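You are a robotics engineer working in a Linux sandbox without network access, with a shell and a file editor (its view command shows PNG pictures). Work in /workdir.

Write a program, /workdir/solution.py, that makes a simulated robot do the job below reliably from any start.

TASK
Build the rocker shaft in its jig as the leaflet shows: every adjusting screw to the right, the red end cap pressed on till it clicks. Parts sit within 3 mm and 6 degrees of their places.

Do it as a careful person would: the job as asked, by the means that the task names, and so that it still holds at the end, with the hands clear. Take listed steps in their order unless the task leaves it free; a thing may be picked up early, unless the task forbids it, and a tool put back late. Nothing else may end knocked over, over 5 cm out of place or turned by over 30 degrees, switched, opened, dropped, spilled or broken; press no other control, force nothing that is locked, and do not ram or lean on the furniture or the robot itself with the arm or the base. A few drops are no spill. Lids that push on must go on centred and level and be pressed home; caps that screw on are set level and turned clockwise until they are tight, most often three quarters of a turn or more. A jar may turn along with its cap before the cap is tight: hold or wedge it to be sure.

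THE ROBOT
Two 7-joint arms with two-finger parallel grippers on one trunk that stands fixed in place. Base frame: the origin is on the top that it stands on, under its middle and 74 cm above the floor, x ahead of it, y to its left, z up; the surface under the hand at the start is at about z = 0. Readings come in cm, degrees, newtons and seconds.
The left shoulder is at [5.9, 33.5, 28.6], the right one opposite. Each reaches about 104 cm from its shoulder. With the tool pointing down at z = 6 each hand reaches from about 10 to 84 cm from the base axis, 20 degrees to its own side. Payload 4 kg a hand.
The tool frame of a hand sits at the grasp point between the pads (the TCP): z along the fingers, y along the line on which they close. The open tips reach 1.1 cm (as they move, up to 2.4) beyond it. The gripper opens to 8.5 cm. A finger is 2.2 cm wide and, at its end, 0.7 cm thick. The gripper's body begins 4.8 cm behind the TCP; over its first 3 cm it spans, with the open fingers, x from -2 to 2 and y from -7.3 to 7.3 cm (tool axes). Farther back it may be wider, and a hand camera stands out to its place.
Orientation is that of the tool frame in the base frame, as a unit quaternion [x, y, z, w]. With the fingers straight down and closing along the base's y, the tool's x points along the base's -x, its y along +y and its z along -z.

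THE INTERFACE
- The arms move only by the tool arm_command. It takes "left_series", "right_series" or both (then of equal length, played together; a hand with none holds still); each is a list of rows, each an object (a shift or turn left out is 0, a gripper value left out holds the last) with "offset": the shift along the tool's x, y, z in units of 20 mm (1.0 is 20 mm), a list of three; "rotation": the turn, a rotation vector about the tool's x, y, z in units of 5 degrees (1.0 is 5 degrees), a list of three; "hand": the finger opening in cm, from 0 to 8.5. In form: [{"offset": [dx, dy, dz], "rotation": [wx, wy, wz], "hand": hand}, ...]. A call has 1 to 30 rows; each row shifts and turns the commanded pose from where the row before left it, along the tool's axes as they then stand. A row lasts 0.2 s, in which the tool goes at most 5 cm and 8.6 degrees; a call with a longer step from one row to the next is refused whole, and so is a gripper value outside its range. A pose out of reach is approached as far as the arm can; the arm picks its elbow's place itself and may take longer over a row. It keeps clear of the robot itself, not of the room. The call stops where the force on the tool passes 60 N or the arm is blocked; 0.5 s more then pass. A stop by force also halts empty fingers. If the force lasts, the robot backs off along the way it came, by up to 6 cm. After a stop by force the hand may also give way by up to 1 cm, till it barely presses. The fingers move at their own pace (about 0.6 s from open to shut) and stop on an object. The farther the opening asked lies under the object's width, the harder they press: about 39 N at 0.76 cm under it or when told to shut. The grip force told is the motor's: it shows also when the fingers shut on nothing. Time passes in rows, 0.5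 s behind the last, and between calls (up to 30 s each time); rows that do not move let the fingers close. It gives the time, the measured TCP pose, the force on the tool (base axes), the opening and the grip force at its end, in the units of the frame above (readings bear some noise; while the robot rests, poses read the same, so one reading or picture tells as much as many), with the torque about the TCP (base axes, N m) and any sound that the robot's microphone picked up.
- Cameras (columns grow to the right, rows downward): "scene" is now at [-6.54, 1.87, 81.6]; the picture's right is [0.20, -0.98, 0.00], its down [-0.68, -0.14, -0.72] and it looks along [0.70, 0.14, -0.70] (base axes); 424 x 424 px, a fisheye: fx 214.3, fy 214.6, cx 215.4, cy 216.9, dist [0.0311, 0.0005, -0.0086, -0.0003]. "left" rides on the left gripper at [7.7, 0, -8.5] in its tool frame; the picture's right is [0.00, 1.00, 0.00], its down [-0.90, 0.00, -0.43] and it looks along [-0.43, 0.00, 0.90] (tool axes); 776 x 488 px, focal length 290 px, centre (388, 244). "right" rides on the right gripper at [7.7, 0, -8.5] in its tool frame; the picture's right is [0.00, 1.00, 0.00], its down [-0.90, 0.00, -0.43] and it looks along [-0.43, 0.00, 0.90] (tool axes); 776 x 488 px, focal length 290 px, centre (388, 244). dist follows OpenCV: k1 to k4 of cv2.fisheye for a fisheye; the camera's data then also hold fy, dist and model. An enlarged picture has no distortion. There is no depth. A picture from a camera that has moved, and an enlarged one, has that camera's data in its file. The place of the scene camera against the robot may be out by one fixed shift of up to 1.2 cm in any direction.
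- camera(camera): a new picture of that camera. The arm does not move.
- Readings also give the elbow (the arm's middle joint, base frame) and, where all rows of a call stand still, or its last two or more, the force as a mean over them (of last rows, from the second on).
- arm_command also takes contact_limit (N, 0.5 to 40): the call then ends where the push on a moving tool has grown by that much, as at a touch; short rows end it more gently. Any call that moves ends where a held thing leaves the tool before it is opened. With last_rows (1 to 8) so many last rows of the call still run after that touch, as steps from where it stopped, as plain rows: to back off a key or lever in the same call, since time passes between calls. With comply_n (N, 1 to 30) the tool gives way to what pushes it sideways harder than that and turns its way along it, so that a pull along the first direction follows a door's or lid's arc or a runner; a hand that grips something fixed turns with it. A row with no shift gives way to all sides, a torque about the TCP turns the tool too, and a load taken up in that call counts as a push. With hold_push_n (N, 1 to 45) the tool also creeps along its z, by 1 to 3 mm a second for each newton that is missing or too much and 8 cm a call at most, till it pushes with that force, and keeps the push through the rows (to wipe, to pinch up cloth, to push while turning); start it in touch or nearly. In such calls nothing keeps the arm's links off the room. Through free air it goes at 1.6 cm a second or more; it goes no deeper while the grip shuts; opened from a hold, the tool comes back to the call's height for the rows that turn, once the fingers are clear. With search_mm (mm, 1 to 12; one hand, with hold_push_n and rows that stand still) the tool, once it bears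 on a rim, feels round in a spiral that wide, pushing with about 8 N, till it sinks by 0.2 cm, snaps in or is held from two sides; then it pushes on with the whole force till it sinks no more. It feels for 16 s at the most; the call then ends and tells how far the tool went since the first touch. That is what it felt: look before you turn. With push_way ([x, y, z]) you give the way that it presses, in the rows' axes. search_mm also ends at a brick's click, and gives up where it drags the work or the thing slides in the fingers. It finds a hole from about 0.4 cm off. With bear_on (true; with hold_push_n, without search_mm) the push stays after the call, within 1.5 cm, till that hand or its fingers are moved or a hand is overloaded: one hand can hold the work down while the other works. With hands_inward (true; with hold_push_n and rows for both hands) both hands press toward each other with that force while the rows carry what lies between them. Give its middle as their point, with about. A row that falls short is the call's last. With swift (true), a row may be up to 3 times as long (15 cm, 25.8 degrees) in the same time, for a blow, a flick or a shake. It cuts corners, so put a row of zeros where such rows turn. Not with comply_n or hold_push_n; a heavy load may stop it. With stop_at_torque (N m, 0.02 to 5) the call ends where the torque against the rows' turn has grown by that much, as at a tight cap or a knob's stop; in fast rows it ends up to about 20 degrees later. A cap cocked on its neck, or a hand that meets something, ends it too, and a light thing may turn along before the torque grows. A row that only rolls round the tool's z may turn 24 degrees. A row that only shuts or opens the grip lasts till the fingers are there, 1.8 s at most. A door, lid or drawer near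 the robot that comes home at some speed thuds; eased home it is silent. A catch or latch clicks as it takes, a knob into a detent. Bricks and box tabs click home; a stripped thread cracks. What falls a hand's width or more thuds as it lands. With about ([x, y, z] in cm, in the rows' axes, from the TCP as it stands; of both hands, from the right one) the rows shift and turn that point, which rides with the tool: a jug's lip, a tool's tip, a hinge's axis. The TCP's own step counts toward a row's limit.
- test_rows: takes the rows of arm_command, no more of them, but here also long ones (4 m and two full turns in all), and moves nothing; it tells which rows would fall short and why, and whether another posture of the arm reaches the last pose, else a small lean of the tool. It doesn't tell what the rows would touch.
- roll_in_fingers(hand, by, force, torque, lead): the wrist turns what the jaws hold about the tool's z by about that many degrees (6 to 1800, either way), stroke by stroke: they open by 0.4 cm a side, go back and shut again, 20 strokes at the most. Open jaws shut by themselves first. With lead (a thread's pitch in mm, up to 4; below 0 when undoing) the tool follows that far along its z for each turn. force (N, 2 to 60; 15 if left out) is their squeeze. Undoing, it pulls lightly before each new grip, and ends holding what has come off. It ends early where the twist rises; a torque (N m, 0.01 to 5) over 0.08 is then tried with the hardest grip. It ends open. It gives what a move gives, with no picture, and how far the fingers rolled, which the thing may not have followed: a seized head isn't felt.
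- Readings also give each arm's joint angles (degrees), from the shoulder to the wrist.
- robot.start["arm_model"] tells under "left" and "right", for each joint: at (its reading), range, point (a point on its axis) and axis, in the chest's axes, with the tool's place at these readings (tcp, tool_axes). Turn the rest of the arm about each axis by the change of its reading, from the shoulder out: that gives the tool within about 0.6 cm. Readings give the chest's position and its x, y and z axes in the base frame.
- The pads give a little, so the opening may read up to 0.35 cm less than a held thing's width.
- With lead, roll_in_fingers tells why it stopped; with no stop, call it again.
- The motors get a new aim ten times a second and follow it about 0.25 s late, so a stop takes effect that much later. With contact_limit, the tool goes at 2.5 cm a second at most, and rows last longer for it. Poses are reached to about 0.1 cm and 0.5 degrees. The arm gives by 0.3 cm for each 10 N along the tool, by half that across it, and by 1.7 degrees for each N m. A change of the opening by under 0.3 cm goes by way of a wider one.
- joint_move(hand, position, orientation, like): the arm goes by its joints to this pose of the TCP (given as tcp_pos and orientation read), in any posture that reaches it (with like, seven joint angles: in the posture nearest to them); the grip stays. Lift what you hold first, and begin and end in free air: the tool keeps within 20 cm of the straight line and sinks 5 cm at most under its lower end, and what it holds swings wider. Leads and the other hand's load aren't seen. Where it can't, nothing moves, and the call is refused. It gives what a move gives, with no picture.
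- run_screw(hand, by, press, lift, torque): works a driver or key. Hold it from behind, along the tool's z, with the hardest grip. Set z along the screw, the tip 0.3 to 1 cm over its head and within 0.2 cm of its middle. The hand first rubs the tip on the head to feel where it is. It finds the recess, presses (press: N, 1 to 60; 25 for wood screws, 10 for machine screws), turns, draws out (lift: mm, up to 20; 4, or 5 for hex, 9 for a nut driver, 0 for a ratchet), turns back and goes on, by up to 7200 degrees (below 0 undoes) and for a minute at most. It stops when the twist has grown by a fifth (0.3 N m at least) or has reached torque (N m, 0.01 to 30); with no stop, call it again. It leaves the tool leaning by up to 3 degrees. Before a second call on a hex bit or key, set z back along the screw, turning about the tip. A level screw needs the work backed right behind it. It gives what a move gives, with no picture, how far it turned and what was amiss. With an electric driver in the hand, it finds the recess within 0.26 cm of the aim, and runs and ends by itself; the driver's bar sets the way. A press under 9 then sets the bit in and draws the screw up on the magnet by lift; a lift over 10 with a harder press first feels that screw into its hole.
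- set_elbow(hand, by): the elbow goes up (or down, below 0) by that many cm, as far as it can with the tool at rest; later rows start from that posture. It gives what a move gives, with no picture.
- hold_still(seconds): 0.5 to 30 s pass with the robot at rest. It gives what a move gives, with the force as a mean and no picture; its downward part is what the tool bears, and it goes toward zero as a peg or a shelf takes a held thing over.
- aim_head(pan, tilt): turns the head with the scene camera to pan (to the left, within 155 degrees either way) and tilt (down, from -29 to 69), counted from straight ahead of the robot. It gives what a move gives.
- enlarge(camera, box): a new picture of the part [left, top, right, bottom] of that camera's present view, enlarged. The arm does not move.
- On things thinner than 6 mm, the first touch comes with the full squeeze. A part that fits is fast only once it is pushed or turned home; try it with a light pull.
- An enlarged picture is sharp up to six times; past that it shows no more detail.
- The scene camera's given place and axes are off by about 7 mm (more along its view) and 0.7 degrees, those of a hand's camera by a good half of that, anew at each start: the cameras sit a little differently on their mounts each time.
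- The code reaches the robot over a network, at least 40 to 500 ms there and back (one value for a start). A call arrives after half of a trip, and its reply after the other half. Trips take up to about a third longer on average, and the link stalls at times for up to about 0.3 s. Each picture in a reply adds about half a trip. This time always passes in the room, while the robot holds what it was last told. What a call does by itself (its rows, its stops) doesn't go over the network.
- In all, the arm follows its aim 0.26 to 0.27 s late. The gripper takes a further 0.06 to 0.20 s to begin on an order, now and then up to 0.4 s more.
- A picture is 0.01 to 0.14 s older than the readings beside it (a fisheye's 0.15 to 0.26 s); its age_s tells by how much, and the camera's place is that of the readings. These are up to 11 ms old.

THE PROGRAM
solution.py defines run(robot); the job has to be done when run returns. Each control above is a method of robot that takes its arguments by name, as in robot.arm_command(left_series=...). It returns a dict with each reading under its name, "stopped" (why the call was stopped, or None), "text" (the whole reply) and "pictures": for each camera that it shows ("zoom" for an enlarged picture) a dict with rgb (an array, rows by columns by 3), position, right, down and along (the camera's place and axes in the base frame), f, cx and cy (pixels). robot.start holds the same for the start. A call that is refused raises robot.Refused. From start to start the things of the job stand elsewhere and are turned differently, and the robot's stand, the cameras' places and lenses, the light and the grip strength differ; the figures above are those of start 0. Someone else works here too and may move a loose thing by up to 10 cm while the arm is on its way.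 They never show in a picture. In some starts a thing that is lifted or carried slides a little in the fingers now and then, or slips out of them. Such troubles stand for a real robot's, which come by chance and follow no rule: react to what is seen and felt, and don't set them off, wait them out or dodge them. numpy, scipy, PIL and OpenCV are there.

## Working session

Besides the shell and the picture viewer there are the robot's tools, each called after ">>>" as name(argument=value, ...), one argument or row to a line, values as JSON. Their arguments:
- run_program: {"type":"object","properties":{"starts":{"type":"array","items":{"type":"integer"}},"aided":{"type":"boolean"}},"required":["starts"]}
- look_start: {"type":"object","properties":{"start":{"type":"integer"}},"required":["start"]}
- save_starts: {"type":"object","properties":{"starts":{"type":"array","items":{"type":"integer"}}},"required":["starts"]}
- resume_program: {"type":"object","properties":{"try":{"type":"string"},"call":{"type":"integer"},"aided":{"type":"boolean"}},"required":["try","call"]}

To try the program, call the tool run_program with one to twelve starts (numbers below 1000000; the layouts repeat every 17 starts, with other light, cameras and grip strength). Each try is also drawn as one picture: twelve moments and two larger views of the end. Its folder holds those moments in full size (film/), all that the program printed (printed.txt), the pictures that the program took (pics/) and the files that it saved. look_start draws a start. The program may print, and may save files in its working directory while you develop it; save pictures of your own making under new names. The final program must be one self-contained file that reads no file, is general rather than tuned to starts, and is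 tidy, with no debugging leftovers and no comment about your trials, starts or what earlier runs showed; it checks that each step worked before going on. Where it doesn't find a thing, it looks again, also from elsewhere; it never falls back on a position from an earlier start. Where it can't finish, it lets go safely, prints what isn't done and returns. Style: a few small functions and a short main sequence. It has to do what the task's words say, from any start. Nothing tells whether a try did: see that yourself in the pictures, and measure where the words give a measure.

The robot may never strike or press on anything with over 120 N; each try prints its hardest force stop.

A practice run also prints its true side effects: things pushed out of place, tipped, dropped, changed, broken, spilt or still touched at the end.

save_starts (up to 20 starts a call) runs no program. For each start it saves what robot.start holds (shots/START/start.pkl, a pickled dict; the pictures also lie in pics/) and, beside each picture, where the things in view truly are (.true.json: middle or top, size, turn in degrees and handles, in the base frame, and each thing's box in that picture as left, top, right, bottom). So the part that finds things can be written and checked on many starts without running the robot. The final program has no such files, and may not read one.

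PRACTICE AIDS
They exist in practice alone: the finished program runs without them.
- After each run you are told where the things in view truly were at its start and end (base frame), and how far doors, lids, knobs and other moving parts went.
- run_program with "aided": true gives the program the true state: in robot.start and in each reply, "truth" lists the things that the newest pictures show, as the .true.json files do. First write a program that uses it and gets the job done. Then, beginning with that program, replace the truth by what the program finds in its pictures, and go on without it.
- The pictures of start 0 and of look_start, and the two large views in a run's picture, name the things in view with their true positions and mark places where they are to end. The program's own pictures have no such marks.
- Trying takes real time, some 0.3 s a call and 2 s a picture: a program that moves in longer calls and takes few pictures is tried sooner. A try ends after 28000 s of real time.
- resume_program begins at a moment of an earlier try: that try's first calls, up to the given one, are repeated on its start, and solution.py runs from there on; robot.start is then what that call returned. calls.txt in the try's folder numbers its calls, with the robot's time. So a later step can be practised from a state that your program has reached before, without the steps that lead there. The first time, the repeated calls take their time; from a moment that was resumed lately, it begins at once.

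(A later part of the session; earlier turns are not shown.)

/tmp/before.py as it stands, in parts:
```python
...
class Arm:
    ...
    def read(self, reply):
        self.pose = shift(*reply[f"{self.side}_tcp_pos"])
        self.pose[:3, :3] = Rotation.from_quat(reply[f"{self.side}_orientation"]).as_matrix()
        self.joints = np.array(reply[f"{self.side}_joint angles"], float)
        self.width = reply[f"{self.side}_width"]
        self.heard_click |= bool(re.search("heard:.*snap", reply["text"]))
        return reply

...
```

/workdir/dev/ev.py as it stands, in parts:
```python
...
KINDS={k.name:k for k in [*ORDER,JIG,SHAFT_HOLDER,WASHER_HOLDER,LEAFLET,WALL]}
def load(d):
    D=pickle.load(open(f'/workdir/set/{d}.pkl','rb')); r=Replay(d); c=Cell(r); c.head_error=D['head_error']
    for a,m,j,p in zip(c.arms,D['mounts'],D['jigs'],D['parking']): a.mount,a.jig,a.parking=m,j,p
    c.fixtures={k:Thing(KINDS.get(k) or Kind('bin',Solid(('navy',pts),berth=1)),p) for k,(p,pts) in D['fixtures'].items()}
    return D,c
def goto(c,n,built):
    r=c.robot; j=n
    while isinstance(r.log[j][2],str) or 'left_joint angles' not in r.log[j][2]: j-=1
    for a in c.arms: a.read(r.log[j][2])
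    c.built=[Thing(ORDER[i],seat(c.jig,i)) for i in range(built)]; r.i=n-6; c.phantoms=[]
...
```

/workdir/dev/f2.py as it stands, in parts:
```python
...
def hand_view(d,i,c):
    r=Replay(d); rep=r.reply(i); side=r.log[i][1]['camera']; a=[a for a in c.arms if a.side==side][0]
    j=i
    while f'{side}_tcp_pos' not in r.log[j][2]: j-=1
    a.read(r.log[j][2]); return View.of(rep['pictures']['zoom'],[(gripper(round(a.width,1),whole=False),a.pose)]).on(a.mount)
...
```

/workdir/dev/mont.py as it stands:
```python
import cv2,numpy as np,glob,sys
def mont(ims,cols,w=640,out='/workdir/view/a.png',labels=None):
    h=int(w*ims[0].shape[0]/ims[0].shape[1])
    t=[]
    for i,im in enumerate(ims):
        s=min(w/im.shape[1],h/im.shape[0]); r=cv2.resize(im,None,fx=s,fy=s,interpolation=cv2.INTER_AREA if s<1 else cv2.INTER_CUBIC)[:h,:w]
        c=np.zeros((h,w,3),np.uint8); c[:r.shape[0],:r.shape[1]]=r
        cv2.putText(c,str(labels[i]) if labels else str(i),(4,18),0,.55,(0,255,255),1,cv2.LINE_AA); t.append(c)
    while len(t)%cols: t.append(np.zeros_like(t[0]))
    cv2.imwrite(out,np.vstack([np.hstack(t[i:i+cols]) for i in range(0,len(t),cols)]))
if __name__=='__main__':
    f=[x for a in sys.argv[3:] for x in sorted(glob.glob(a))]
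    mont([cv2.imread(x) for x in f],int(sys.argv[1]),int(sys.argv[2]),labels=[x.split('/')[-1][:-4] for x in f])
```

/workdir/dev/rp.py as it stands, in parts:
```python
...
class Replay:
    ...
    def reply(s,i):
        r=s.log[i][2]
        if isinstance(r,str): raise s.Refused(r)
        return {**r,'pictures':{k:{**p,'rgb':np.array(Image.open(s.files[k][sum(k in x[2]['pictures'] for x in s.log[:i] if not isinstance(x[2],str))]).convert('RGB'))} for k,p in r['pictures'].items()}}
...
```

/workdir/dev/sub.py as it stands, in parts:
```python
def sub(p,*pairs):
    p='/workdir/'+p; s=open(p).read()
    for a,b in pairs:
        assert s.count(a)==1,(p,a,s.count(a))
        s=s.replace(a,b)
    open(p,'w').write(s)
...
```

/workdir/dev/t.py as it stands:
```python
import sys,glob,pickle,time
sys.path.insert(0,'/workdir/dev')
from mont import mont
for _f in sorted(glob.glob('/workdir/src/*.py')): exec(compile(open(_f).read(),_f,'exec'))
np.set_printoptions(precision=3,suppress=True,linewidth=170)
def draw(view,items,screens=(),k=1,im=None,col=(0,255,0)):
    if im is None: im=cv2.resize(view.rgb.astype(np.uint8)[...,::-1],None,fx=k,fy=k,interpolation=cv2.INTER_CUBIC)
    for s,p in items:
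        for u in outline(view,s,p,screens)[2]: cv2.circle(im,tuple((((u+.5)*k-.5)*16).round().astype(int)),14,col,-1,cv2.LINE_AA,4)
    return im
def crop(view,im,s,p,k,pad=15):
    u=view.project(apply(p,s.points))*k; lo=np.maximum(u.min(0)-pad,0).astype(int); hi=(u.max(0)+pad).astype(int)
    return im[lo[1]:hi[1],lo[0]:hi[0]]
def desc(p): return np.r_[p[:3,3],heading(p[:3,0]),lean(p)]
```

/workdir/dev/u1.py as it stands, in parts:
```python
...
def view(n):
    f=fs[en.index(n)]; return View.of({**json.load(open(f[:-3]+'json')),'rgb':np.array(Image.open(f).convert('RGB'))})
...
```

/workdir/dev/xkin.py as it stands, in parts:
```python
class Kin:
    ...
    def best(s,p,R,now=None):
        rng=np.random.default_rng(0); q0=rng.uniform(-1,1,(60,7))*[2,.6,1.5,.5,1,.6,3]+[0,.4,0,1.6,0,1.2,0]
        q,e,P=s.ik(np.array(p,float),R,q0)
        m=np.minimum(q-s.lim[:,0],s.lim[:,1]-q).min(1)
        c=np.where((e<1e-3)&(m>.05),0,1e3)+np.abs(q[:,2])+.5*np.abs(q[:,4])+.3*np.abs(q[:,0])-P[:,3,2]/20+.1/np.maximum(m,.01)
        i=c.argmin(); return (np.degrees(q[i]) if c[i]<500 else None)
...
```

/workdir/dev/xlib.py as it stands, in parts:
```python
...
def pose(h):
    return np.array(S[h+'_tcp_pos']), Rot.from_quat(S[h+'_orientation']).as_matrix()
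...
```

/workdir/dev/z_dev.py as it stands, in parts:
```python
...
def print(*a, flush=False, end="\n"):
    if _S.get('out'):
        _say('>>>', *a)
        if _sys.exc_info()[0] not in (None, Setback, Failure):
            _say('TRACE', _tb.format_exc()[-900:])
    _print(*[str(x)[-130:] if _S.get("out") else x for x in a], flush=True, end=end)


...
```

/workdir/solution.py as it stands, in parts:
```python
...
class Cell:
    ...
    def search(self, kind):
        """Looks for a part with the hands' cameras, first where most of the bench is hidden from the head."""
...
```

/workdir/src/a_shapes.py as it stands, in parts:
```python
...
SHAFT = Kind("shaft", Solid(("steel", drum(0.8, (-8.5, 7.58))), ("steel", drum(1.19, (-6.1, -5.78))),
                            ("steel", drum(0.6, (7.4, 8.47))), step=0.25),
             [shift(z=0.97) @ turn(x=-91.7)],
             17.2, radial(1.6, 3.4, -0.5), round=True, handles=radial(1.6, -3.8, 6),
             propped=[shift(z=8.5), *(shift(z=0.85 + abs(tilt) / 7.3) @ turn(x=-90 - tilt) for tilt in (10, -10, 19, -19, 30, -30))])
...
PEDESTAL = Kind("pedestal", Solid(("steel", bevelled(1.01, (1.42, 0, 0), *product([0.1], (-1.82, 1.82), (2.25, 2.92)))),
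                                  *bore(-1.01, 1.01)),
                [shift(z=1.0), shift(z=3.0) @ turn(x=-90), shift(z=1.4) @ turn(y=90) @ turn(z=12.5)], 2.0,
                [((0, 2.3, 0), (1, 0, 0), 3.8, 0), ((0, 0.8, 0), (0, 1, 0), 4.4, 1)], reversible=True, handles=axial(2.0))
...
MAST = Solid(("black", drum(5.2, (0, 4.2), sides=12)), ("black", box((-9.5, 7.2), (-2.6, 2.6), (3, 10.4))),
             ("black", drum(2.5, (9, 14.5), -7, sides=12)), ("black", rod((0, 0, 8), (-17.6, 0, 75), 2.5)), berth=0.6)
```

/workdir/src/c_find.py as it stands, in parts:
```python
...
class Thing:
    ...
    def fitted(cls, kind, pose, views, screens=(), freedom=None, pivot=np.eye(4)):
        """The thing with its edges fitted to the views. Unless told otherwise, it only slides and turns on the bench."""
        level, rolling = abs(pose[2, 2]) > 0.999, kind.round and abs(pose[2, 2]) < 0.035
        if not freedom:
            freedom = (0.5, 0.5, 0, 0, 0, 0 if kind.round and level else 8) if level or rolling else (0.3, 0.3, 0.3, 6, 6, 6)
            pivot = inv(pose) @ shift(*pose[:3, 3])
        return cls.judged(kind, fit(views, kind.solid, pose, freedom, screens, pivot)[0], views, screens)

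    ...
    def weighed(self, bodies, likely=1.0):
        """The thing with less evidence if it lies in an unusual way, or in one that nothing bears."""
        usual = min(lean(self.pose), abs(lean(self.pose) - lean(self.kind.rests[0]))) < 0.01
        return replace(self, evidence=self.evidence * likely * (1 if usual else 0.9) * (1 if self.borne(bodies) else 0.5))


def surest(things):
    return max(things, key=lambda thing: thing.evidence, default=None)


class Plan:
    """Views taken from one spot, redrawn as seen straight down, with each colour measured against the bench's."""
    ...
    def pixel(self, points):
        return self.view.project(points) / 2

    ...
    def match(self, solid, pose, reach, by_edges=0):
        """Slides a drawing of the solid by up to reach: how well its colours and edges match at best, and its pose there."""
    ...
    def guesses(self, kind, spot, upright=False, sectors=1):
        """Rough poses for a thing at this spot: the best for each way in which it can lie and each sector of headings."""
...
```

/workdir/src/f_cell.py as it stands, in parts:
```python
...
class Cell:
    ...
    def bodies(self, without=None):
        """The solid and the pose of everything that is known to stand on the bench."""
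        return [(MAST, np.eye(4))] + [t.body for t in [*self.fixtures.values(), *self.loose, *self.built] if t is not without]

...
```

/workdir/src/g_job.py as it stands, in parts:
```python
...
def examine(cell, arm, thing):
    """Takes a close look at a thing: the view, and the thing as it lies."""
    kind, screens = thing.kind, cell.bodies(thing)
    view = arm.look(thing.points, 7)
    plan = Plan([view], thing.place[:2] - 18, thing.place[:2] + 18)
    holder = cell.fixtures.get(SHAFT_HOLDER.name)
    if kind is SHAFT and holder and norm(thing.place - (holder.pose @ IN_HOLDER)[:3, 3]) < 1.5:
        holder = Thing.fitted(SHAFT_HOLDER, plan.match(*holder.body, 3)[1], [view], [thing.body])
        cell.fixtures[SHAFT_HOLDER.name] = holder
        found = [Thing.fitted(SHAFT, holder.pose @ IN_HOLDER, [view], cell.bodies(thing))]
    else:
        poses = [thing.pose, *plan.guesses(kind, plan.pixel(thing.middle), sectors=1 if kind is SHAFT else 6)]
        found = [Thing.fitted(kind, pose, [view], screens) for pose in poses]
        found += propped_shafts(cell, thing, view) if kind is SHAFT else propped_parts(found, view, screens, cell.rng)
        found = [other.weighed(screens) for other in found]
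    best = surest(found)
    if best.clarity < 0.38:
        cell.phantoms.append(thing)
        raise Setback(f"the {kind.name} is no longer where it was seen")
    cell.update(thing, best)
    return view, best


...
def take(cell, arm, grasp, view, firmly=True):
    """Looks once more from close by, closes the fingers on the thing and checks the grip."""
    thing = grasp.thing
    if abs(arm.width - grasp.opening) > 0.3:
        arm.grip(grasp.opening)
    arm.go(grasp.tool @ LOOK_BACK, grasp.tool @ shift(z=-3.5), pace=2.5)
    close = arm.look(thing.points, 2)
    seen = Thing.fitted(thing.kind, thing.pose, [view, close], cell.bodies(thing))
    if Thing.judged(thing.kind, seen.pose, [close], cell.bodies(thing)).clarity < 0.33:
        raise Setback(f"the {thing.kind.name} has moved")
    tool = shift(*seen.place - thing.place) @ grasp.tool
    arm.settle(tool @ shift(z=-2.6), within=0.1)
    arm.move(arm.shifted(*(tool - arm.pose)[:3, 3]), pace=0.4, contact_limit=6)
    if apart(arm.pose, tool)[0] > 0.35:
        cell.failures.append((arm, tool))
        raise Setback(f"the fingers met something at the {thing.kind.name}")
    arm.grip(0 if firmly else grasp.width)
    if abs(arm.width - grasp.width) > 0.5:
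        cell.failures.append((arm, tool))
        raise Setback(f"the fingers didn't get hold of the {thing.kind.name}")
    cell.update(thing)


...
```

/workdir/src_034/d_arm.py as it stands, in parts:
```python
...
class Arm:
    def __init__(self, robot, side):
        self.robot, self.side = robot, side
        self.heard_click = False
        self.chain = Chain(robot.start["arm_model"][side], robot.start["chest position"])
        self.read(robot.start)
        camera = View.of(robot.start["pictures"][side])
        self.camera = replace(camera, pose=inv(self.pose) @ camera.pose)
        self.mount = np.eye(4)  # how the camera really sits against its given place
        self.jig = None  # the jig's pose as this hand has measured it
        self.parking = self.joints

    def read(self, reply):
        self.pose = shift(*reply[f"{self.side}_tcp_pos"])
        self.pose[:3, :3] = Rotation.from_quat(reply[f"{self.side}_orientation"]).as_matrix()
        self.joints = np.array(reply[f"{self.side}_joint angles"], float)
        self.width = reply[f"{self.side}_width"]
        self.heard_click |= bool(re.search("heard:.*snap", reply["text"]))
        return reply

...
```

View /workdir/view/a.png

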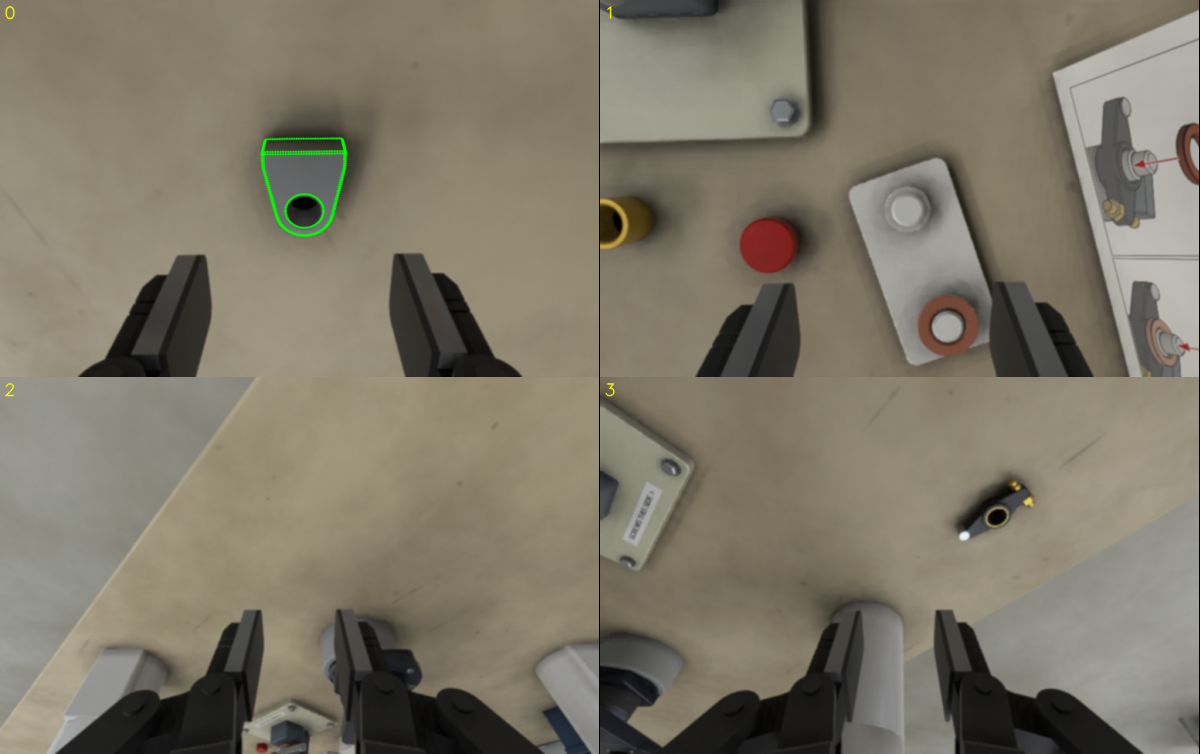

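```bash
cd /workdir/dev; export OMP_NUM_THREADS=1; cat > u4.py <<'E'
from ev import *
import re
def judge(v,kind,scr):
    ray=v.pose[:3,:3]@np.r_[(np.array(v.rgb.shape[1::-1])/2-v.centre)/v.focal,1]; p=v.pose[:3,3]+ray*(1-v.pose[2,3])/ray[2]
    plan=Plan([v],p[:2]-18,p[:2]+18)
    b=surest(Thing.fitted(kind,q,[v],scr).weighed(scr) for q in plan.guesses(kind,plan.pixel(p),sectors=6))
    return b,plan.match(kind.solid,b.pose,0.2)[0]
if sys.argv[1]=='u':
    import u1
    for n in (114,128,141,144,258,*[n for n in u1.en if 295<n<325]):
        v=u1.view(n)
        if v.pose[2,3]<26:
            b,m=judge(v,PEDESTAL,[(MAST,np.eye(4))]); print(n,v.pose[:3,3].round(),desc(b.pose).round(),'c%.2f m%.2f'%(b.clarity,m),'f/d %.0f'%(v.focal/norm(v.pose[:3,3]-b.place)))
    sys.exit()
t0=time.time()
for d in sorted(f[:-4] for f in os.listdir('/workdir/set'))[int(sys.argv[1])::2]:
    bad={int(m[1]):KINDS[m[2]] for m in re.finditer(r'\[(\d+) \d+s\] >>> Setback: the (.*) is no longer',open(f'/workdir/runs/{d}/dev.txt').read())}
    if not bad: continue
    D,c=load(d)
    for i,b,n,tr in [e for e in D['examines'] if e[0] in bad and bad[e[0]] is not SHAFT][:6]:
        if time.time()-t0>150: sys.exit()
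        goto(c,i,min(b,11)); c.loose=[]; t,m=judge(hand_view(d,i,c),bad[i],c.bodies())
        real=any(NAMES.get(x['name']) is bad[i] and norm(t.middle-x['centre'])<1.5 for x in tr)
        print('REAL' if real else 'none',bad[i].name[:3],'c%.2f m%.2f'%(t.clarity,m),flush=True)
E
(timeout 200 python3 u4.py 0 > /tmp/a1.txt 2>&1 & timeout 200 python3 u4.py 1 > /tmp/a2.txt 2>&1; wait); python3 u4.py u; cat /tmp/a1.txt /tmp/a2.txt | sort -k4 -r | head -24 | tr '\n' ';'; cat /tmp/a?.txt | wc -l; cd ..; grep -h "examine" runs/01[7-9]*/dev.txt runs/02[0-7]*/dev.txt | sed -E 's/.*examine (.*) \[.*\] c([0-9.]+) .*/\2 \1/' | sort | awk '{k=$2; if (n[k]++<5) s[k]=s[k]" "$1} END {for (k in s) print k, n[k], s[k]}'
```

```text
114 [ 40. -20.  21.] [ 44. -30.   1.  22.   0.] c0.31 m0.80 f/d 26
128 [ 40. -10.  24.] [ 40. -12.   2.  53.  87.] c0.38 m0.58 f/d 28
141 [26.  5. 17.] [ 31.  20.   1. 161.   0.] c0.58 m0.82 f/d 26
144 [26.  7. 12.] [ 31.  20.   1. 161.   0.] c0.55 m0.84 f/d 58
258 [17.  7. 19.] [ 25.  -2.   1. -55.  88.] c0.39 m0.37 f/d 26
306 [ 46. -34.  21.] [ 45. -30.   1.  23.   0.] c0.48 m0.81 f/d 26
309 [ 46. -35.  14.] [ 44. -30.   1.  21.   0.] c0.51 m0.87 f/d 58
none ped c0.34 m0.70;none ped c0.39 m0.65;none ped c0.30 m0.63;none ped c0.42 m0.61;none ped c0.42 m0.61;none ped c0.40 m0.56;none ped c0.34 m0.54;none ped c0.35 m0.42;none ped c0.38 m0.35;none ped c0.39 m0.32;none ped c0.31 m0.32;none was c0.44 m-0.16;none was c0.44 m-0.13;none was c0.43 m-0.03;none was c0.42 m-0.02;none was c0.42 m-0.01;16
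end 46  0.51 0.52 0.52 0.54 0.54
spacer 44  0.44 0.44 0.44 0.45 0.47
"solution.py", 2  File File
washer 84  0.49 0.49 0.51 0.51 0.51
shaft 108  0.38 0.39 0.39 0.39 0.39
inlet 114  0.47 0.48 0.48 0.49 0.50
thing 2  view, view,
pedestal 88  0.39 0.40 0.41 0.42 0.42
exhaust 136  0.51 0.52 0.52 0.53 0.53
```

```bash
cd /workdir; python3 - <<'E'
import sys; sys.path.insert(0,'dev')
from sub import sub
sub('src/g_job.py',
('''    if best.clarity < 0.38:
''','''    if best.clarity < 0.25 or best.clarity < 0.38 and plan.match(*best.body, 0.2)[0] < 0.75:
'''),
('''cell.bodies(thing)).clarity < 0.33:''','''cell.bodies(thing)).clarity < min(0.33, 0.7 * thing.clarity):'''))
sub('src/d_arm.py',
('''        self.heard_click |= bool(re.search("heard:.*snap", reply["text"]))
''','''        for sound in re.findall("heard:.*(snap|pop)", reply["text"]):
            self.heard_click = sound == "snap"
'''),
('''        self.heard_click = False
''','''        self.heard_click = False  # the cap snaps as it takes hold and pops if it comes loose again
'''))
E
./mk.sh final; diff final_035.py solution.py; cp -r src src_038
```

```text
1686 solution.py
746c746
<         self.heard_click = False
---
>         self.heard_click = False  # the cap snaps as it takes hold and pops if it comes loose again
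760c760,761
<         self.heard_click |= bool(re.search("heard:.*snap", reply["text"]))
---
>         for sound in re.findall("heard:.*(snap|pop)", reply["text"]):
>             self.heard_click = sound == "snap"
1364c1365
<     if best.clarity < 0.38:
---
>     if best.clarity < 0.25 or best.clarity < 0.38 and plan.match(*best.body, 0.2)[0] < 0.75:
1436c1437
<     if Thing.judged(thing.kind, seen.pose, [close], cell.bodies(thing)).clarity < 0.33:
---
>     if Thing.judged(thing.kind, seen.pose, [close], cell.bodies(thing)).clarity < min(0.33, 0.7 * thing.clarity):
```

>>> run_program(
  starts=[122,123,124,125,126,127,128,129,130,131],
)

```text
start 122: the program ran to its end; ended at 753 s after 394 calls; force stops 0; side effects: none; picture: runs/038_start122/film.png
truly, at the start (base frame, cm): rocker shaft middle [43.8, 22.2, 9.1], turned -79.0 degrees; thrust washer middle [35.0, -7.7, 1.8], turned -95.0 degrees; inlet rocker middle [28.0, 24.4, 0.8], turned -163.0 degrees; rocker pedestal middle [14.4, 7.0, 1.0], turned 155.0 degrees; exhaust rocker middle [11.7, -1.4, 0.8], turned 33.0 degrees; spacer tube middle [14.2, 14.3, 1.1], turned 50.0 degrees; inlet rocker middle [17.5, 27.8, 0.8], turned -6.0 degrees; rocker pedestal middle [16.3, -23.4, 1.0], turned -95.0 degrees; exhaust rocker middle [3.3, -14.0, 0.8], turned -117.0 degrees; thrust washer middle [34.5, -13.2, 1.8], turned -95.0 degrees; end cap middle [28.5, -7.8, 0.7], turned -14.0 degrees; leaflet middle [51.6, -15.9, 13.3], turned -85.0 degrees; washer holder middle [34.7, -10.4, 1.1], turned -95.0 degrees; shaft holder middle [43.8, 22.2, 1.5], turned -79.0 degrees
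truly, at the end (base frame, cm): rocker shaft middle [26.0, 9.0, 10.1], turned -85.0 degrees; thrust washer middle [26.0, 9.0, 4.5], turned -93.0 degrees; inlet rocker middle [25.9, 9.5, 5.5], turned -90.0 degrees; rocker pedestal middle [26.8, 9.0, 7.3], turned -90.0 degrees; exhaust rocker middle [25.9, 9.3, 9.1], turned -90.0 degrees; spacer tube middle [26.0, 9.0, 11.0], turned 45.0 degrees; inlet rocker middle [25.9, 9.5, 12.9], turned -90.0 degrees; rocker pedestal middle [26.8, 9.0, 14.7], turned -91.0 degrees; exhaust rocker middle [25.9, 9.3, 16.5], turned -90.0 degrees; thrust washer middle [26.0, 9.0, 17.5], turned -95.0 degrees; end cap middle [26.0, 9.0, 18.5], turned -12.0 degrees
Setback: the spacer slipped out.
The rocker shaft is built.

start 123: the program ran to its end; ended at 687 s after 329 calls; force stops 0; side effects: none; picture: runs/038_start123/film.png
truly, at the start (base frame, cm): rocker shaft middle [35.9, -0.8, 9.1], turned -54.0 degrees; thrust washer middle [38.4, -15.4, 1.8], turned -44.0 degrees; inlet rocker middle [3.3, 12.4, 0.8], turned 28.0 degrees; rocker pedestal middle [-6.4, -11.6, 1.0], turned -177.0 degrees; exhaust rocker middle [17.5, -28.0, 0.8], turned -47.0 degrees; spacer tube middle [9.6, -15.0, 1.1], turned -173.0 degrees; inlet rocker middle [1.0, -19.2, 0.8], turned -5.0 degrees; rocker pedestal middle [32.5, -34.3, 1.0], turned -61.0 degrees; exhaust rocker middle [32.0, -49.6, 0.8], turned 1.0 degrees; thrust washer middle [42.5, -19.2, 1.8], turned -44.0 degrees; end cap middle [44.6, -27.5, 0.7], turned 171.0 degrees; leaflet middle [65.8, -13.6, 13.3], turned -31.0 degrees; shaft holder middle [35.9, -0.8, 1.5], turned -54.0 degrees; washer holder middle [40.5, -17.3, 1.1], turned -44.0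 degrees
truly, at the end (base frame, cm): rocker shaft middle [26.2, -17.7, 10.1], turned -46.0 degrees; thrust washer middle [26.2, -17.6, 4.5], turned -37.0 degrees; inlet rocker middle [25.8, -17.3, 12.9], turned -45.0 degrees; rocker pedestal middle [26.7, -17.1, 14.7], turned -45.0 degrees; exhaust rocker middle [25.9, -17.5, 9.1], turned -46.0 degrees; spacer tube middle [26.2, -17.7, 11.0], turned -154.0 degrees; inlet rocker middle [25.8, -17.4, 5.5], turned -46.0 degrees; rocker pedestal middle [26.7, -17.1, 7.3], turned -46.0 degrees; exhaust rocker middle [25.9, -17.6, 16.5], turned -46.0 degrees; thrust washer middle [26.2, -17.7, 17.5], turned -60.0 degrees; end cap middle [26.2, -17.7, 18.5], turned 156.0 degrees
Setback: the pedestal has moved.
Setback: it found no way there; nothing moved.
The rocker shaft is built.

start 124: the program ran to its end; ended at 668 s after 350 calls; force stops 0; side effects: none; picture: runs/038_start124/film.png
truly, at the start (base frame, cm): rocker shaft middle [23.8, -1.9, 9.1], turned -49.0 degrees; thrust washer middle [52.1, -19.9, 1.8], turned -34.0 degrees; inlet rocker middle [7.7, 7.3, 0.8], turned -39.0 degrees; rocker pedestal middle [-4.1, -10.1, 1.0], turned -17.0 degrees; exhaust rocker middle [50.8, -33.5, 0.8], turned -141.0 degrees; spacer tube middle [29.4, 9.1, 1.1], turned 25.0 degrees; inlet rocker middle [11.2, -25.2, 0.8], turned -30.0 degrees; rocker pedestal middle [28.7, -30.6, 1.0], turned 70.0 degrees; exhaust rocker middle [50.5, -53.5, 0.8], turned -28.0 degrees; thrust washer middle [56.8, -23.1, 1.8], turned -34.0 degrees; end cap middle [43.8, -11.3, 0.7], turned -134.0 degrees; leaflet middle [75.3, -12.5, 13.3], turned -34.0 degrees; washer holder middle [54.5, -21.5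, 1.1], turned -34.0 degrees; shaft holder middle [23.8, -1.9, 1.5], turned -49.0 degrees
truly, at the end (base frame, cm): thrust washer middle [33.2, -17.7, 4.5], turned -48.0 degrees; inlet rocker middle [32.8, -17.3, 12.9], turned -45.0 degrees; rocker pedestal middle [33.8, -17.1, 14.7], turned -45.0 degrees; exhaust rocker middle [33.0, -17.5, 9.1], turned -45.0 degrees; spacer tube middle [33.2, -17.7, 11.0], turned 10.0 degrees; inlet rocker middle [32.8, -17.4, 5.5], turned -47.0 degrees; rocker pedestal middle [33.8, -17.1, 7.3], turned -46.0 degrees; exhaust rocker middle [33.0, -17.5, 16.5], turned -44.0 degrees; thrust washer middle [33.2, -17.7, 17.5], turned -49.0 degrees; end cap middle [33.2, -17.7, 18.5], turned -149.0 degrees
Setback: it found no way there; nothing moved.
The rocker shaft is built.

start 125: the program ran to its end; ended at 657 s after 330 calls; force stops 0; side effects: none; picture: runs/038_start125/film.png
truly, at the start (base frame, cm): rocker shaft middle [48.4, 14.6, 9.1], turned -112.0 degrees; thrust washer middle [41.6, -7.3, 1.8], turned -83.0 degrees; inlet rocker middle [7.6, 19.9, 0.8], turned 30.0 degrees; rocker pedestal middle [14.5, 8.6, 1.0], turned 94.0 degrees; exhaust rocker middle [26.0, -26.9, 0.8], turned 85.0 degrees; spacer tube middle [20.5, 20.2, 1.1], turned 26.0 degrees; inlet rocker middle [35.2, 15.3, 0.8], turned 28.0 degrees; rocker pedestal middle [22.8, -18.4, 1.0], turned 68.0 degrees; exhaust rocker middle [33.7, -39.6, 0.8], turned -15.0 degrees; thrust washer middle [42.4, -12.8, 1.8], turned -83.0 degrees; end cap middle [33.3, -16.1, 0.7], turned 136.0 degrees; leaflet middle [61.3, -23.9, 13.3], turned -92.0 degrees; washer holder middle [42.0, -10.0, 1.1], turned -83.0 degrees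; shaft holder middle [48.4, 14.6, 1.5], turned -112.0 degrees
truly, at the end (base frame, cm): rocker shaft middle [31.0, -1.0, 10.1], turned -120.0 degrees; thrust washer middle [31.0, -1.0, 4.5], turned -70.0 degrees; inlet rocker middle [30.9, -0.5, 12.9], turned -90.0 degrees; rocker pedestal middle [31.8, -1.0, 7.3], turned -91.0 degrees; exhaust rocker middle [30.9, -0.8, 9.1], turned -90.0 degrees; spacer tube middle [31.0, -1.0, 11.0], turned 24.0 degrees; inlet rocker middle [30.9, -0.5, 5.5], turned -90.0 degrees; rocker pedestal middle [31.8, -1.0, 14.7], turned -91.0 degrees; exhaust rocker middle [30.9, -0.7, 16.5], turned -90.0 degrees; thrust washer middle [31.0, -1.0, 17.5], turned -83.0 degrees; end cap middle [31.0, -1.0, 18.5], turned 136.0 degrees
Setback: the pedestal has moved.
The rocker shaft is built.

start 126: the program ran to its end; ended at 702 s after 380 calls; force stops 0; side effects: none; picture: runs/038_start126/film.png
truly, at the start (base frame, cm): rocker shaft middle [38.9, 13.8, 9.1], turned -65.0 degrees; thrust washer middle [45.8, -20.6, 1.8], turned -93.0 degrees; inlet rocker middle [37.6, 33.6, 0.8], turned 13.0 degrees; rocker pedestal middle [27.8, 25.6, 1.0], turned -100.0 degrees; exhaust rocker middle [19.3, -18.3, 0.8], turned 133.0 degrees; inlet rocker middle [19.1, -1.9, 0.8], turned 135.0 degrees; rocker pedestal middle [40.2, -39.2, 1.0], turned 29.0 degrees; exhaust rocker middle [21.8, -34.4, 0.8], turned 62.0 degrees; thrust washer middle [45.5, -26.2, 1.8], turned -93.0 degrees; end cap middle [35.3, -22.7, 0.7], turned -84.0 degrees; washer holder middle [45.6, -23.4, 1.1], turned -93.0 degrees; leaflet middle [65.9, -20.9, 13.3], turned -96.0 degrees; shaft holder middle [38.9, 13.8, 1.5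], turned -65.0 degrees
truly, at the end (base frame, cm): rocker shaft middle [31.0, -6.0, 10.1], turned -60.0 degrees; thrust washer middle [31.0, -6.0, 4.5], turned -89.0 degrees; inlet rocker middle [31.0, -5.5, 12.9], turned -93.0 degrees; rocker pedestal middle [31.8, -6.0, 7.3], turned -90.0 degrees; exhaust rocker middle [30.9, -5.8, 9.1], turned -90.0 degrees; spacer tube middle [31.0, -6.0, 11.0], turned -125.0 degrees; inlet rocker middle [30.9, -5.5, 5.5], turned -90.0 degrees; rocker pedestal middle [31.8, -6.0, 14.7], turned -90.0 degrees; exhaust rocker middle [31.0, -5.8, 16.5], turned -91.0 degrees; thrust washer middle [31.0, -6.0, 17.5], turned -95.0 degrees; end cap middle [31.0, -6.0, 18.5], turned -84.0 degrees
Setback: the spacer slipped out.
The rocker shaft is built.

start 127: the program ran to its end; ended at 643 s after 324 calls; force stops 0; side effects: none; picture: runs/038_start127/film.png
truly, at the start (base frame, cm): rocker shaft middle [47.2, 15.6, 9.1], turned -122.0 degrees; thrust washer middle [47.3, -12.5, 1.8], turned -116.0 degrees; inlet rocker middle [27.7, 32.2, 0.8], turned -98.0 degrees; rocker pedestal middle [13.5, 17.9, 1.0], turned -15.0 degrees; exhaust rocker middle [21.7, -24.8, 0.8], turned -132.0 degrees; inlet rocker middle [25.6, 14.5, 0.8], turned 105.0 degrees; rocker pedestal middle [26.9, -12.0, 1.0], turned 158.0 degrees; exhaust rocker middle [39.5, -34.5, 0.8], turned -172.0 degrees; thrust washer middle [44.8, -17.5, 1.8], turned -116.0 degrees; end cap middle [28.5, -24.2, 0.7], turned -87.0 degrees; leaflet middle [64.3, -26.7, 13.3], turned -86.0 degrees; shaft holder middle [47.2, 15.6, 1.5], turned -122.0 degrees; washer holder middle [46.1, -15.0, 1.1], turned -116.0 degrees
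truly, at the end (base frame, cm): rocker shaft middle [31.0, -1.0, 10.1], turned -122.0 degrees; thrust washer middle [31.0, -1.0, 4.5], turned -120.0 degrees; inlet rocker middle [30.9, -0.4, 12.9], turned -89.0 degrees; rocker pedestal middle [31.8, -1.0, 14.7], turned -90.0 degrees; exhaust rocker middle [30.9, -0.7, 9.1], turned -90.0 degrees; spacer tube middle [31.0, -1.0, 11.0], turned 49.0 degrees; inlet rocker middle [30.9, -0.5, 5.5], turned -87.0 degrees; rocker pedestal middle [31.8, -0.9, 7.3], turned -89.0 degrees; exhaust rocker middle [30.9, -0.7, 16.5], turned -90.0 degrees; thrust washer middle [31.0, -1.0, 17.5], turned -116.0 degrees; end cap middle [31.0, -1.0, 18.5], turned -87.0 degrees
Setback: the pedestal has moved.
The rocker shaft is built.

start 128: the program ran to its end; ended at 642 s after 324 calls; force stops 0; side effects: none; picture: runs/038_start128/film.png
truly, at the start (base frame, cm): rocker shaft middle [42.9, 23.1, 9.1], turned -79.0 degrees; thrust washer middle [42.9, -5.4, 1.8], turned -62.0 degrees; inlet rocker middle [23.5, 32.0, 0.8], turned -145.0 degrees; rocker pedestal middle [45.0, 11.7, 1.0], turned 137.0 degrees; exhaust rocker middle [22.0, -17.1, 0.8], turned 132.0 degrees; spacer tube middle [20.0, 4.2, 1.1], turned 27.0 degrees; inlet rocker middle [21.4, 22.8, 0.8], turned -118.0 degrees; rocker pedestal middle [38.4, -19.7, 1.0], turned -152.0 degrees; exhaust rocker middle [23.0, -35.8, 0.8], turned 54.0 degrees; thrust washer middle [45.5, -10.3, 1.8], turned -62.0 degrees; end cap middle [29.5, -5.8, 0.7], turned -117.0 degrees; washer holder middle [44.2, -7.9, 1.1], turned -62.0 degrees; shaft holder middle [42.9, 23.1, 1.5], turned -79.0 degrees; leaflet middle [65.1, -22.6, 13.3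], turned -88.0 degrees
truly, at the end (base frame, cm): rocker shaft middle [31.0, 4.0, 10.1], turned -90.0 degrees; thrust washer middle [31.0, 4.0, 4.5], turned -61.0 degrees; inlet rocker middle [30.9, 4.5, 12.9], turned -90.0 degrees; rocker pedestal middle [31.8, 4.0, 7.3], turned -90.0 degrees; exhaust rocker middle [30.9, 4.2, 9.1], turned -90.0 degrees; spacer tube middle [31.0, 4.0, 11.0], turned 30.0 degrees; inlet rocker middle [30.9, 4.5, 5.5], turned -90.0 degrees; rocker pedestal middle [31.8, 4.0, 14.7], turned -90.0 degrees; exhaust rocker middle [31.0, 4.3, 16.5], turned -90.0 degrees; thrust washer middle [31.0, 4.0, 17.5], turned -62.0 degrees; end cap middle [31.0, 4.0, 18.5], turned -118.0 degrees
The rocker shaft is built.

start 129: the program ran to its end; ended at 812 s after 415 calls; force stops 0; side effects: none; picture: runs/038_start129/film.png
truly, at the start (base frame, cm): rocker shaft middle [48.2, 9.9, 9.1], turned -105.0 degrees; thrust washer middle [33.1, -7.3, 1.8], turned -88.0 degrees; inlet rocker middle [34.3, 31.8, 0.8], turned 168.0 degrees; rocker pedestal middle [44.4, 40.0, 1.0], turned -161.0 degrees; exhaust rocker middle [11.1, -5.8, 0.8], turned -177.0 degrees; spacer tube middle [27.3, 44.7, 1.1], turned 130.0 degrees; inlet rocker middle [27.3, 21.8, 0.8], turned -80.0 degrees; rocker pedestal middle [14.9, 1.7, 1.0], turned 37.0 degrees; exhaust rocker middle [8.8, -22.2, 0.8], turned 22.0 degrees; thrust washer middle [33.4, -12.9, 1.8], turned -88.0 degrees; end cap middle [42.5, -21.6, 0.7], turned 165.0 degrees; leaflet middle [61.1, -22.7, 13.3], turned -104.0 degrees; shaft holder middle [48.2, 9.9, 1.5], turned -105.0 degrees; washer holder middle [33.3, -10.1, 1.1], turned -88.0 degrees
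truly, at the end (base frame, cm): rocker shaft middle [31.0, 4.0, 10.1], turned 3.0 degrees; thrust washer middle [31.0, 4.0, 4.5], turned -107.0 degrees; inlet rocker middle [30.9, 4.5, 12.9], turned -90.0 degrees; rocker pedestal middle [31.8, 4.0, 14.7], turned -90.0 degrees; exhaust rocker middle [31.0, 4.2, 9.1], turned -92.0 degrees; spacer tube middle [31.0, 4.0, 11.0], turned 120.0 degrees; inlet rocker middle [30.9, 4.5, 5.5], turned -90.0 degrees; rocker pedestal middle [31.8, 4.0, 7.3], turned -90.0 degrees; exhaust rocker middle [30.9, 4.3, 16.5], turned -90.0 degrees; thrust washer middle [31.0, 4.0, 17.5], turned -88.0 degrees; end cap middle [31.0, 4.0, 18.5], turned 165.0 degrees
Setback: the shaft slipped out.
Setback: the washer slipped out.
The rocker shaft is built.

start 130: the program ran to its end; ended at 827 s after 413 calls; force stops 0; side effects: none; picture: runs/038_start130/film.png
truly, at the start (base frame, cm): rocker shaft middle [43.4, 21.7, 9.1], turned -59.0 degrees; thrust washer middle [44.9, -4.4, 1.8], turned -69.0 degrees; inlet rocker middle [25.9, 37.8, 0.8], turned 19.0 degrees; rocker pedestal middle [45.6, 11.2, 1.0], turned 86.0 degrees; exhaust rocker middle [30.3, -14.6, 0.8], turned 178.0 degrees; spacer tube middle [24.4, 19.3, 1.1], turned -97.0 degrees; inlet rocker middle [9.0, 6.4, 0.8], turned 154.0 degrees; rocker pedestal middle [12.3, -19.3, 1.0], turned -123.0 degrees; exhaust rocker middle [35.3, -30.0, 0.8], turned 146.0 degrees; thrust washer middle [46.9, -9.6, 1.8], turned -69.0 degrees; end cap middle [28.3, -9.1, 0.7], turned -107.0 degrees; shaft holder middle [43.4, 21.7, 1.5], turned -59.0 degrees; washer holder middle [45.9, -7.0, 1.1], turned -69.0 degrees; leaflet middle [62.0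, -19.1, 13.3], turned -92.0 degrees
truly, at the end (base frame, cm): rocker shaft middle [31.0, 4.0, 10.1], turned -55.0 degrees; thrust washer middle [31.0, 4.0, 4.5], turned -56.0 degrees; inlet rocker middle [30.9, 4.5, 12.9], turned -90.0 degrees; rocker pedestal middle [31.8, 4.0, 7.3], turned 92.0 degrees; exhaust rocker middle [30.9, 4.2, 9.1], turned -88.0 degrees; spacer tube middle [31.0, 4.0, 11.0], turned -92.0 degrees; inlet rocker middle [30.9, 4.5, 5.5], turned -90.0 degrees; rocker pedestal middle [31.8, 4.0, 14.7], turned -90.0 degrees; exhaust rocker middle [30.9, 4.2, 16.5], turned -90.0 degrees; thrust washer middle [31.0, 4.0, 17.5], turned -60.0 degrees; end cap middle [31.0, 4.0, 18.5], turned -114.0 degrees
Setback: the pedestal slipped out.
Setback: the exhaust rocker slipped out.
Setback: the inlet rocker slipped out.
The rocker shaft is built.

start 131: the program ran to its end; ended at 631 s after 321 calls; force stops 0; side effects: none; picture: runs/038_start131/film.png
truly, at the start (base frame, cm): rocker shaft middle [44.9, 20.4, 9.1], turned -112.0 degrees; thrust washer middle [46.0, -7.3, 1.8], turned -106.0 degrees; inlet rocker middle [14.7, 23.7, 0.8], turned 25.0 degrees; rocker pedestal middle [41.9, 36.7, 1.0], turned 133.0 degrees; exhaust rocker middle [24.0, -10.3, 0.8], turned -61.0 degrees; spacer tube middle [34.2, 15.2, 1.1], turned 157.0 degrees; inlet rocker middle [28.0, 18.8, 0.8], turned 75.0 degrees; rocker pedestal middle [33.8, -33.8, 1.0], turned 179.0 degrees; exhaust rocker middle [30.7, -20.9, 0.8], turned 162.0 degrees; thrust washer middle [44.4, -12.6, 1.8], turned -106.0 degrees; end cap middle [31.9, -7.8, 0.7], turned 89.0 degrees; shaft holder middle [44.9, 20.4, 1.5], turned -112.0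 degrees; leaflet middle [63.7, -17.1, 13.3], turned -86.0 degrees; washer holder middle [45.2, -9.9, 1.1], turned -106.0 degrees
truly, at the end (base frame, cm): rocker shaft middle [31.0, 4.0, 10.1], turned -120.0 degrees; thrust washer middle [31.0, 4.0, 4.5], turned -110.0 degrees; inlet rocker middle [31.0, 4.5, 12.9], turned -90.0 degrees; rocker pedestal middle [31.8, 4.0, 7.3], turned -90.0 degrees; exhaust rocker middle [30.9, 4.3, 9.1], turned -90.0 degrees; spacer tube middle [31.0, 4.0, 11.0], turned 165.0 degrees; inlet rocker middle [30.9, 4.5, 5.5], turned -90.0 degrees; rocker pedestal middle [31.8, 4.0, 14.7], turned -90.0 degrees; exhaust rocker middle [31.0, 4.3, 16.5], turned -90.0 degrees; thrust washer middle [31.0, 4.0, 17.5], turned -107.0 degrees; end cap middle [31.0, 4.0, 18.5], turned 89.0 degrees
Setback: the spacer has moved.
The rocker shaft is built.
```

```bash
cd /workdir; cmp solution.py runs/038_start130/solution.py && echo same; cd dev; export OMP_NUM_THREADS=1; cat > u5.py <<'E'
from t import *
import json
from PIL import Image
def run_(d):
    d='/workdir/runs/'+d
    calls=[l.split() for l in open(d+'/calls.txt') if l[0].isdigit()]
    en=[int(c[0]) for c in calls if c[-1]=='enlarge']; fs=sorted(glob.glob(d+'/pics/*_zoom.png'),key=lambda f:(len(f),f))
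    meta=[json.load(open(f[:-3]+'json')) for f in fs]
    ends=[n for n in en if all(n-k in en for k in range(6)) and n+1 not in en or all(n-k in en for k in range(6)) and n-6 not in en]
    hand=[(n,f) for n,f,m in zip(en,fs,meta) if m['position'][2]<70]
    return ends,hand
ims=[];lab=[]
for d in ('038_start123','038_start125','038_start127'):
    ends,hand=run_(d); print(d,ends)
    e=[n for n in ends if n>60][0]
    for n,f in [h for h in hand if h[0]<e][-2:]: ims.append(cv2.imread(f)); lab.append(f'{d[-3:]}:{n}')
ends,hand=run_('038_start130'); print(ends); e=[n for n in ends if n>60][0]
for n,f in [h for h in hand if h[0]<e][-2:]+[h for h in hand if h[0]>e][:4]: ims.append(cv2.imread(f)); lab.append(f'130:{n}')
mont(ims,4,330,labels=lab)
E
python3 u5.py
```

```text
same
038_start123 [8, 37, 38, 123, 251]
038_start125 [8, 38, 39, 220]
038_start127 [8, 38, 39, 136]
[8, 39, 40, 144, 145, 200, 201, 274, 275]
```

View /workdir/view/a.png

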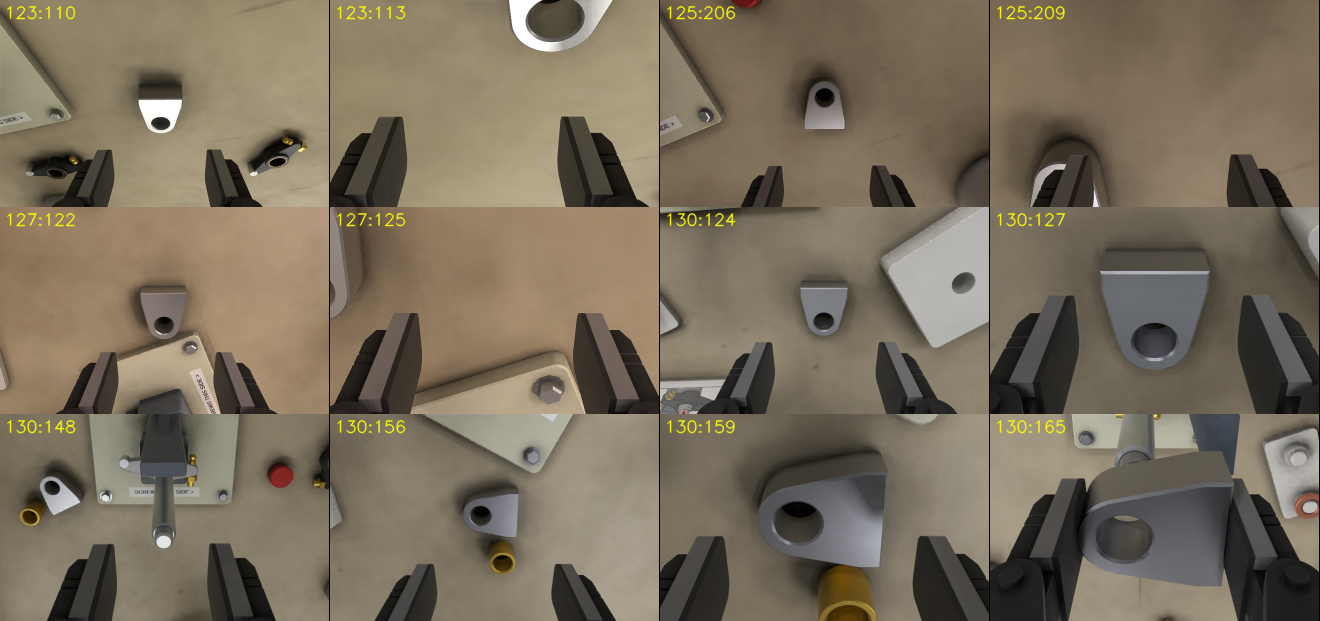

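```bash
cd /workdir; cmp solution.py runs/038_start131/solution.py && echo "tested file"; grep -nE "open\(|pickle|truth|imread|imwrite|import (os|sys|time)|TODO|debug|start [0-9]" solution.py; grep -n "print(" solution.py | cut -c1-120; cat runs/038_*/printed.txt | sort | uniq -c
```

```text
tested file
1671:            print(f"Setback: {setback}.")
1682:        print("The rocker shaft is built.")
1684:        print(f"Not done: {failure}. Not built in: {', '.join(kind.name for kind in ORDER[len(cell.built):]) or 'no
      2 Setback: it found no way there; nothing moved.
      1 Setback: the exhaust rocker slipped out.
      1 Setback: the inlet rocker slipped out.
      3 Setback: the pedestal has moved.
      1 Setback: the pedestal slipped out.
      1 Setback: the shaft slipped out.
      1 Setback: the spacer has moved.
      2 Setback: the spacer slipped out.
      1 Setback: the washer slipped out.
     10 The rocker shaft is built.
```

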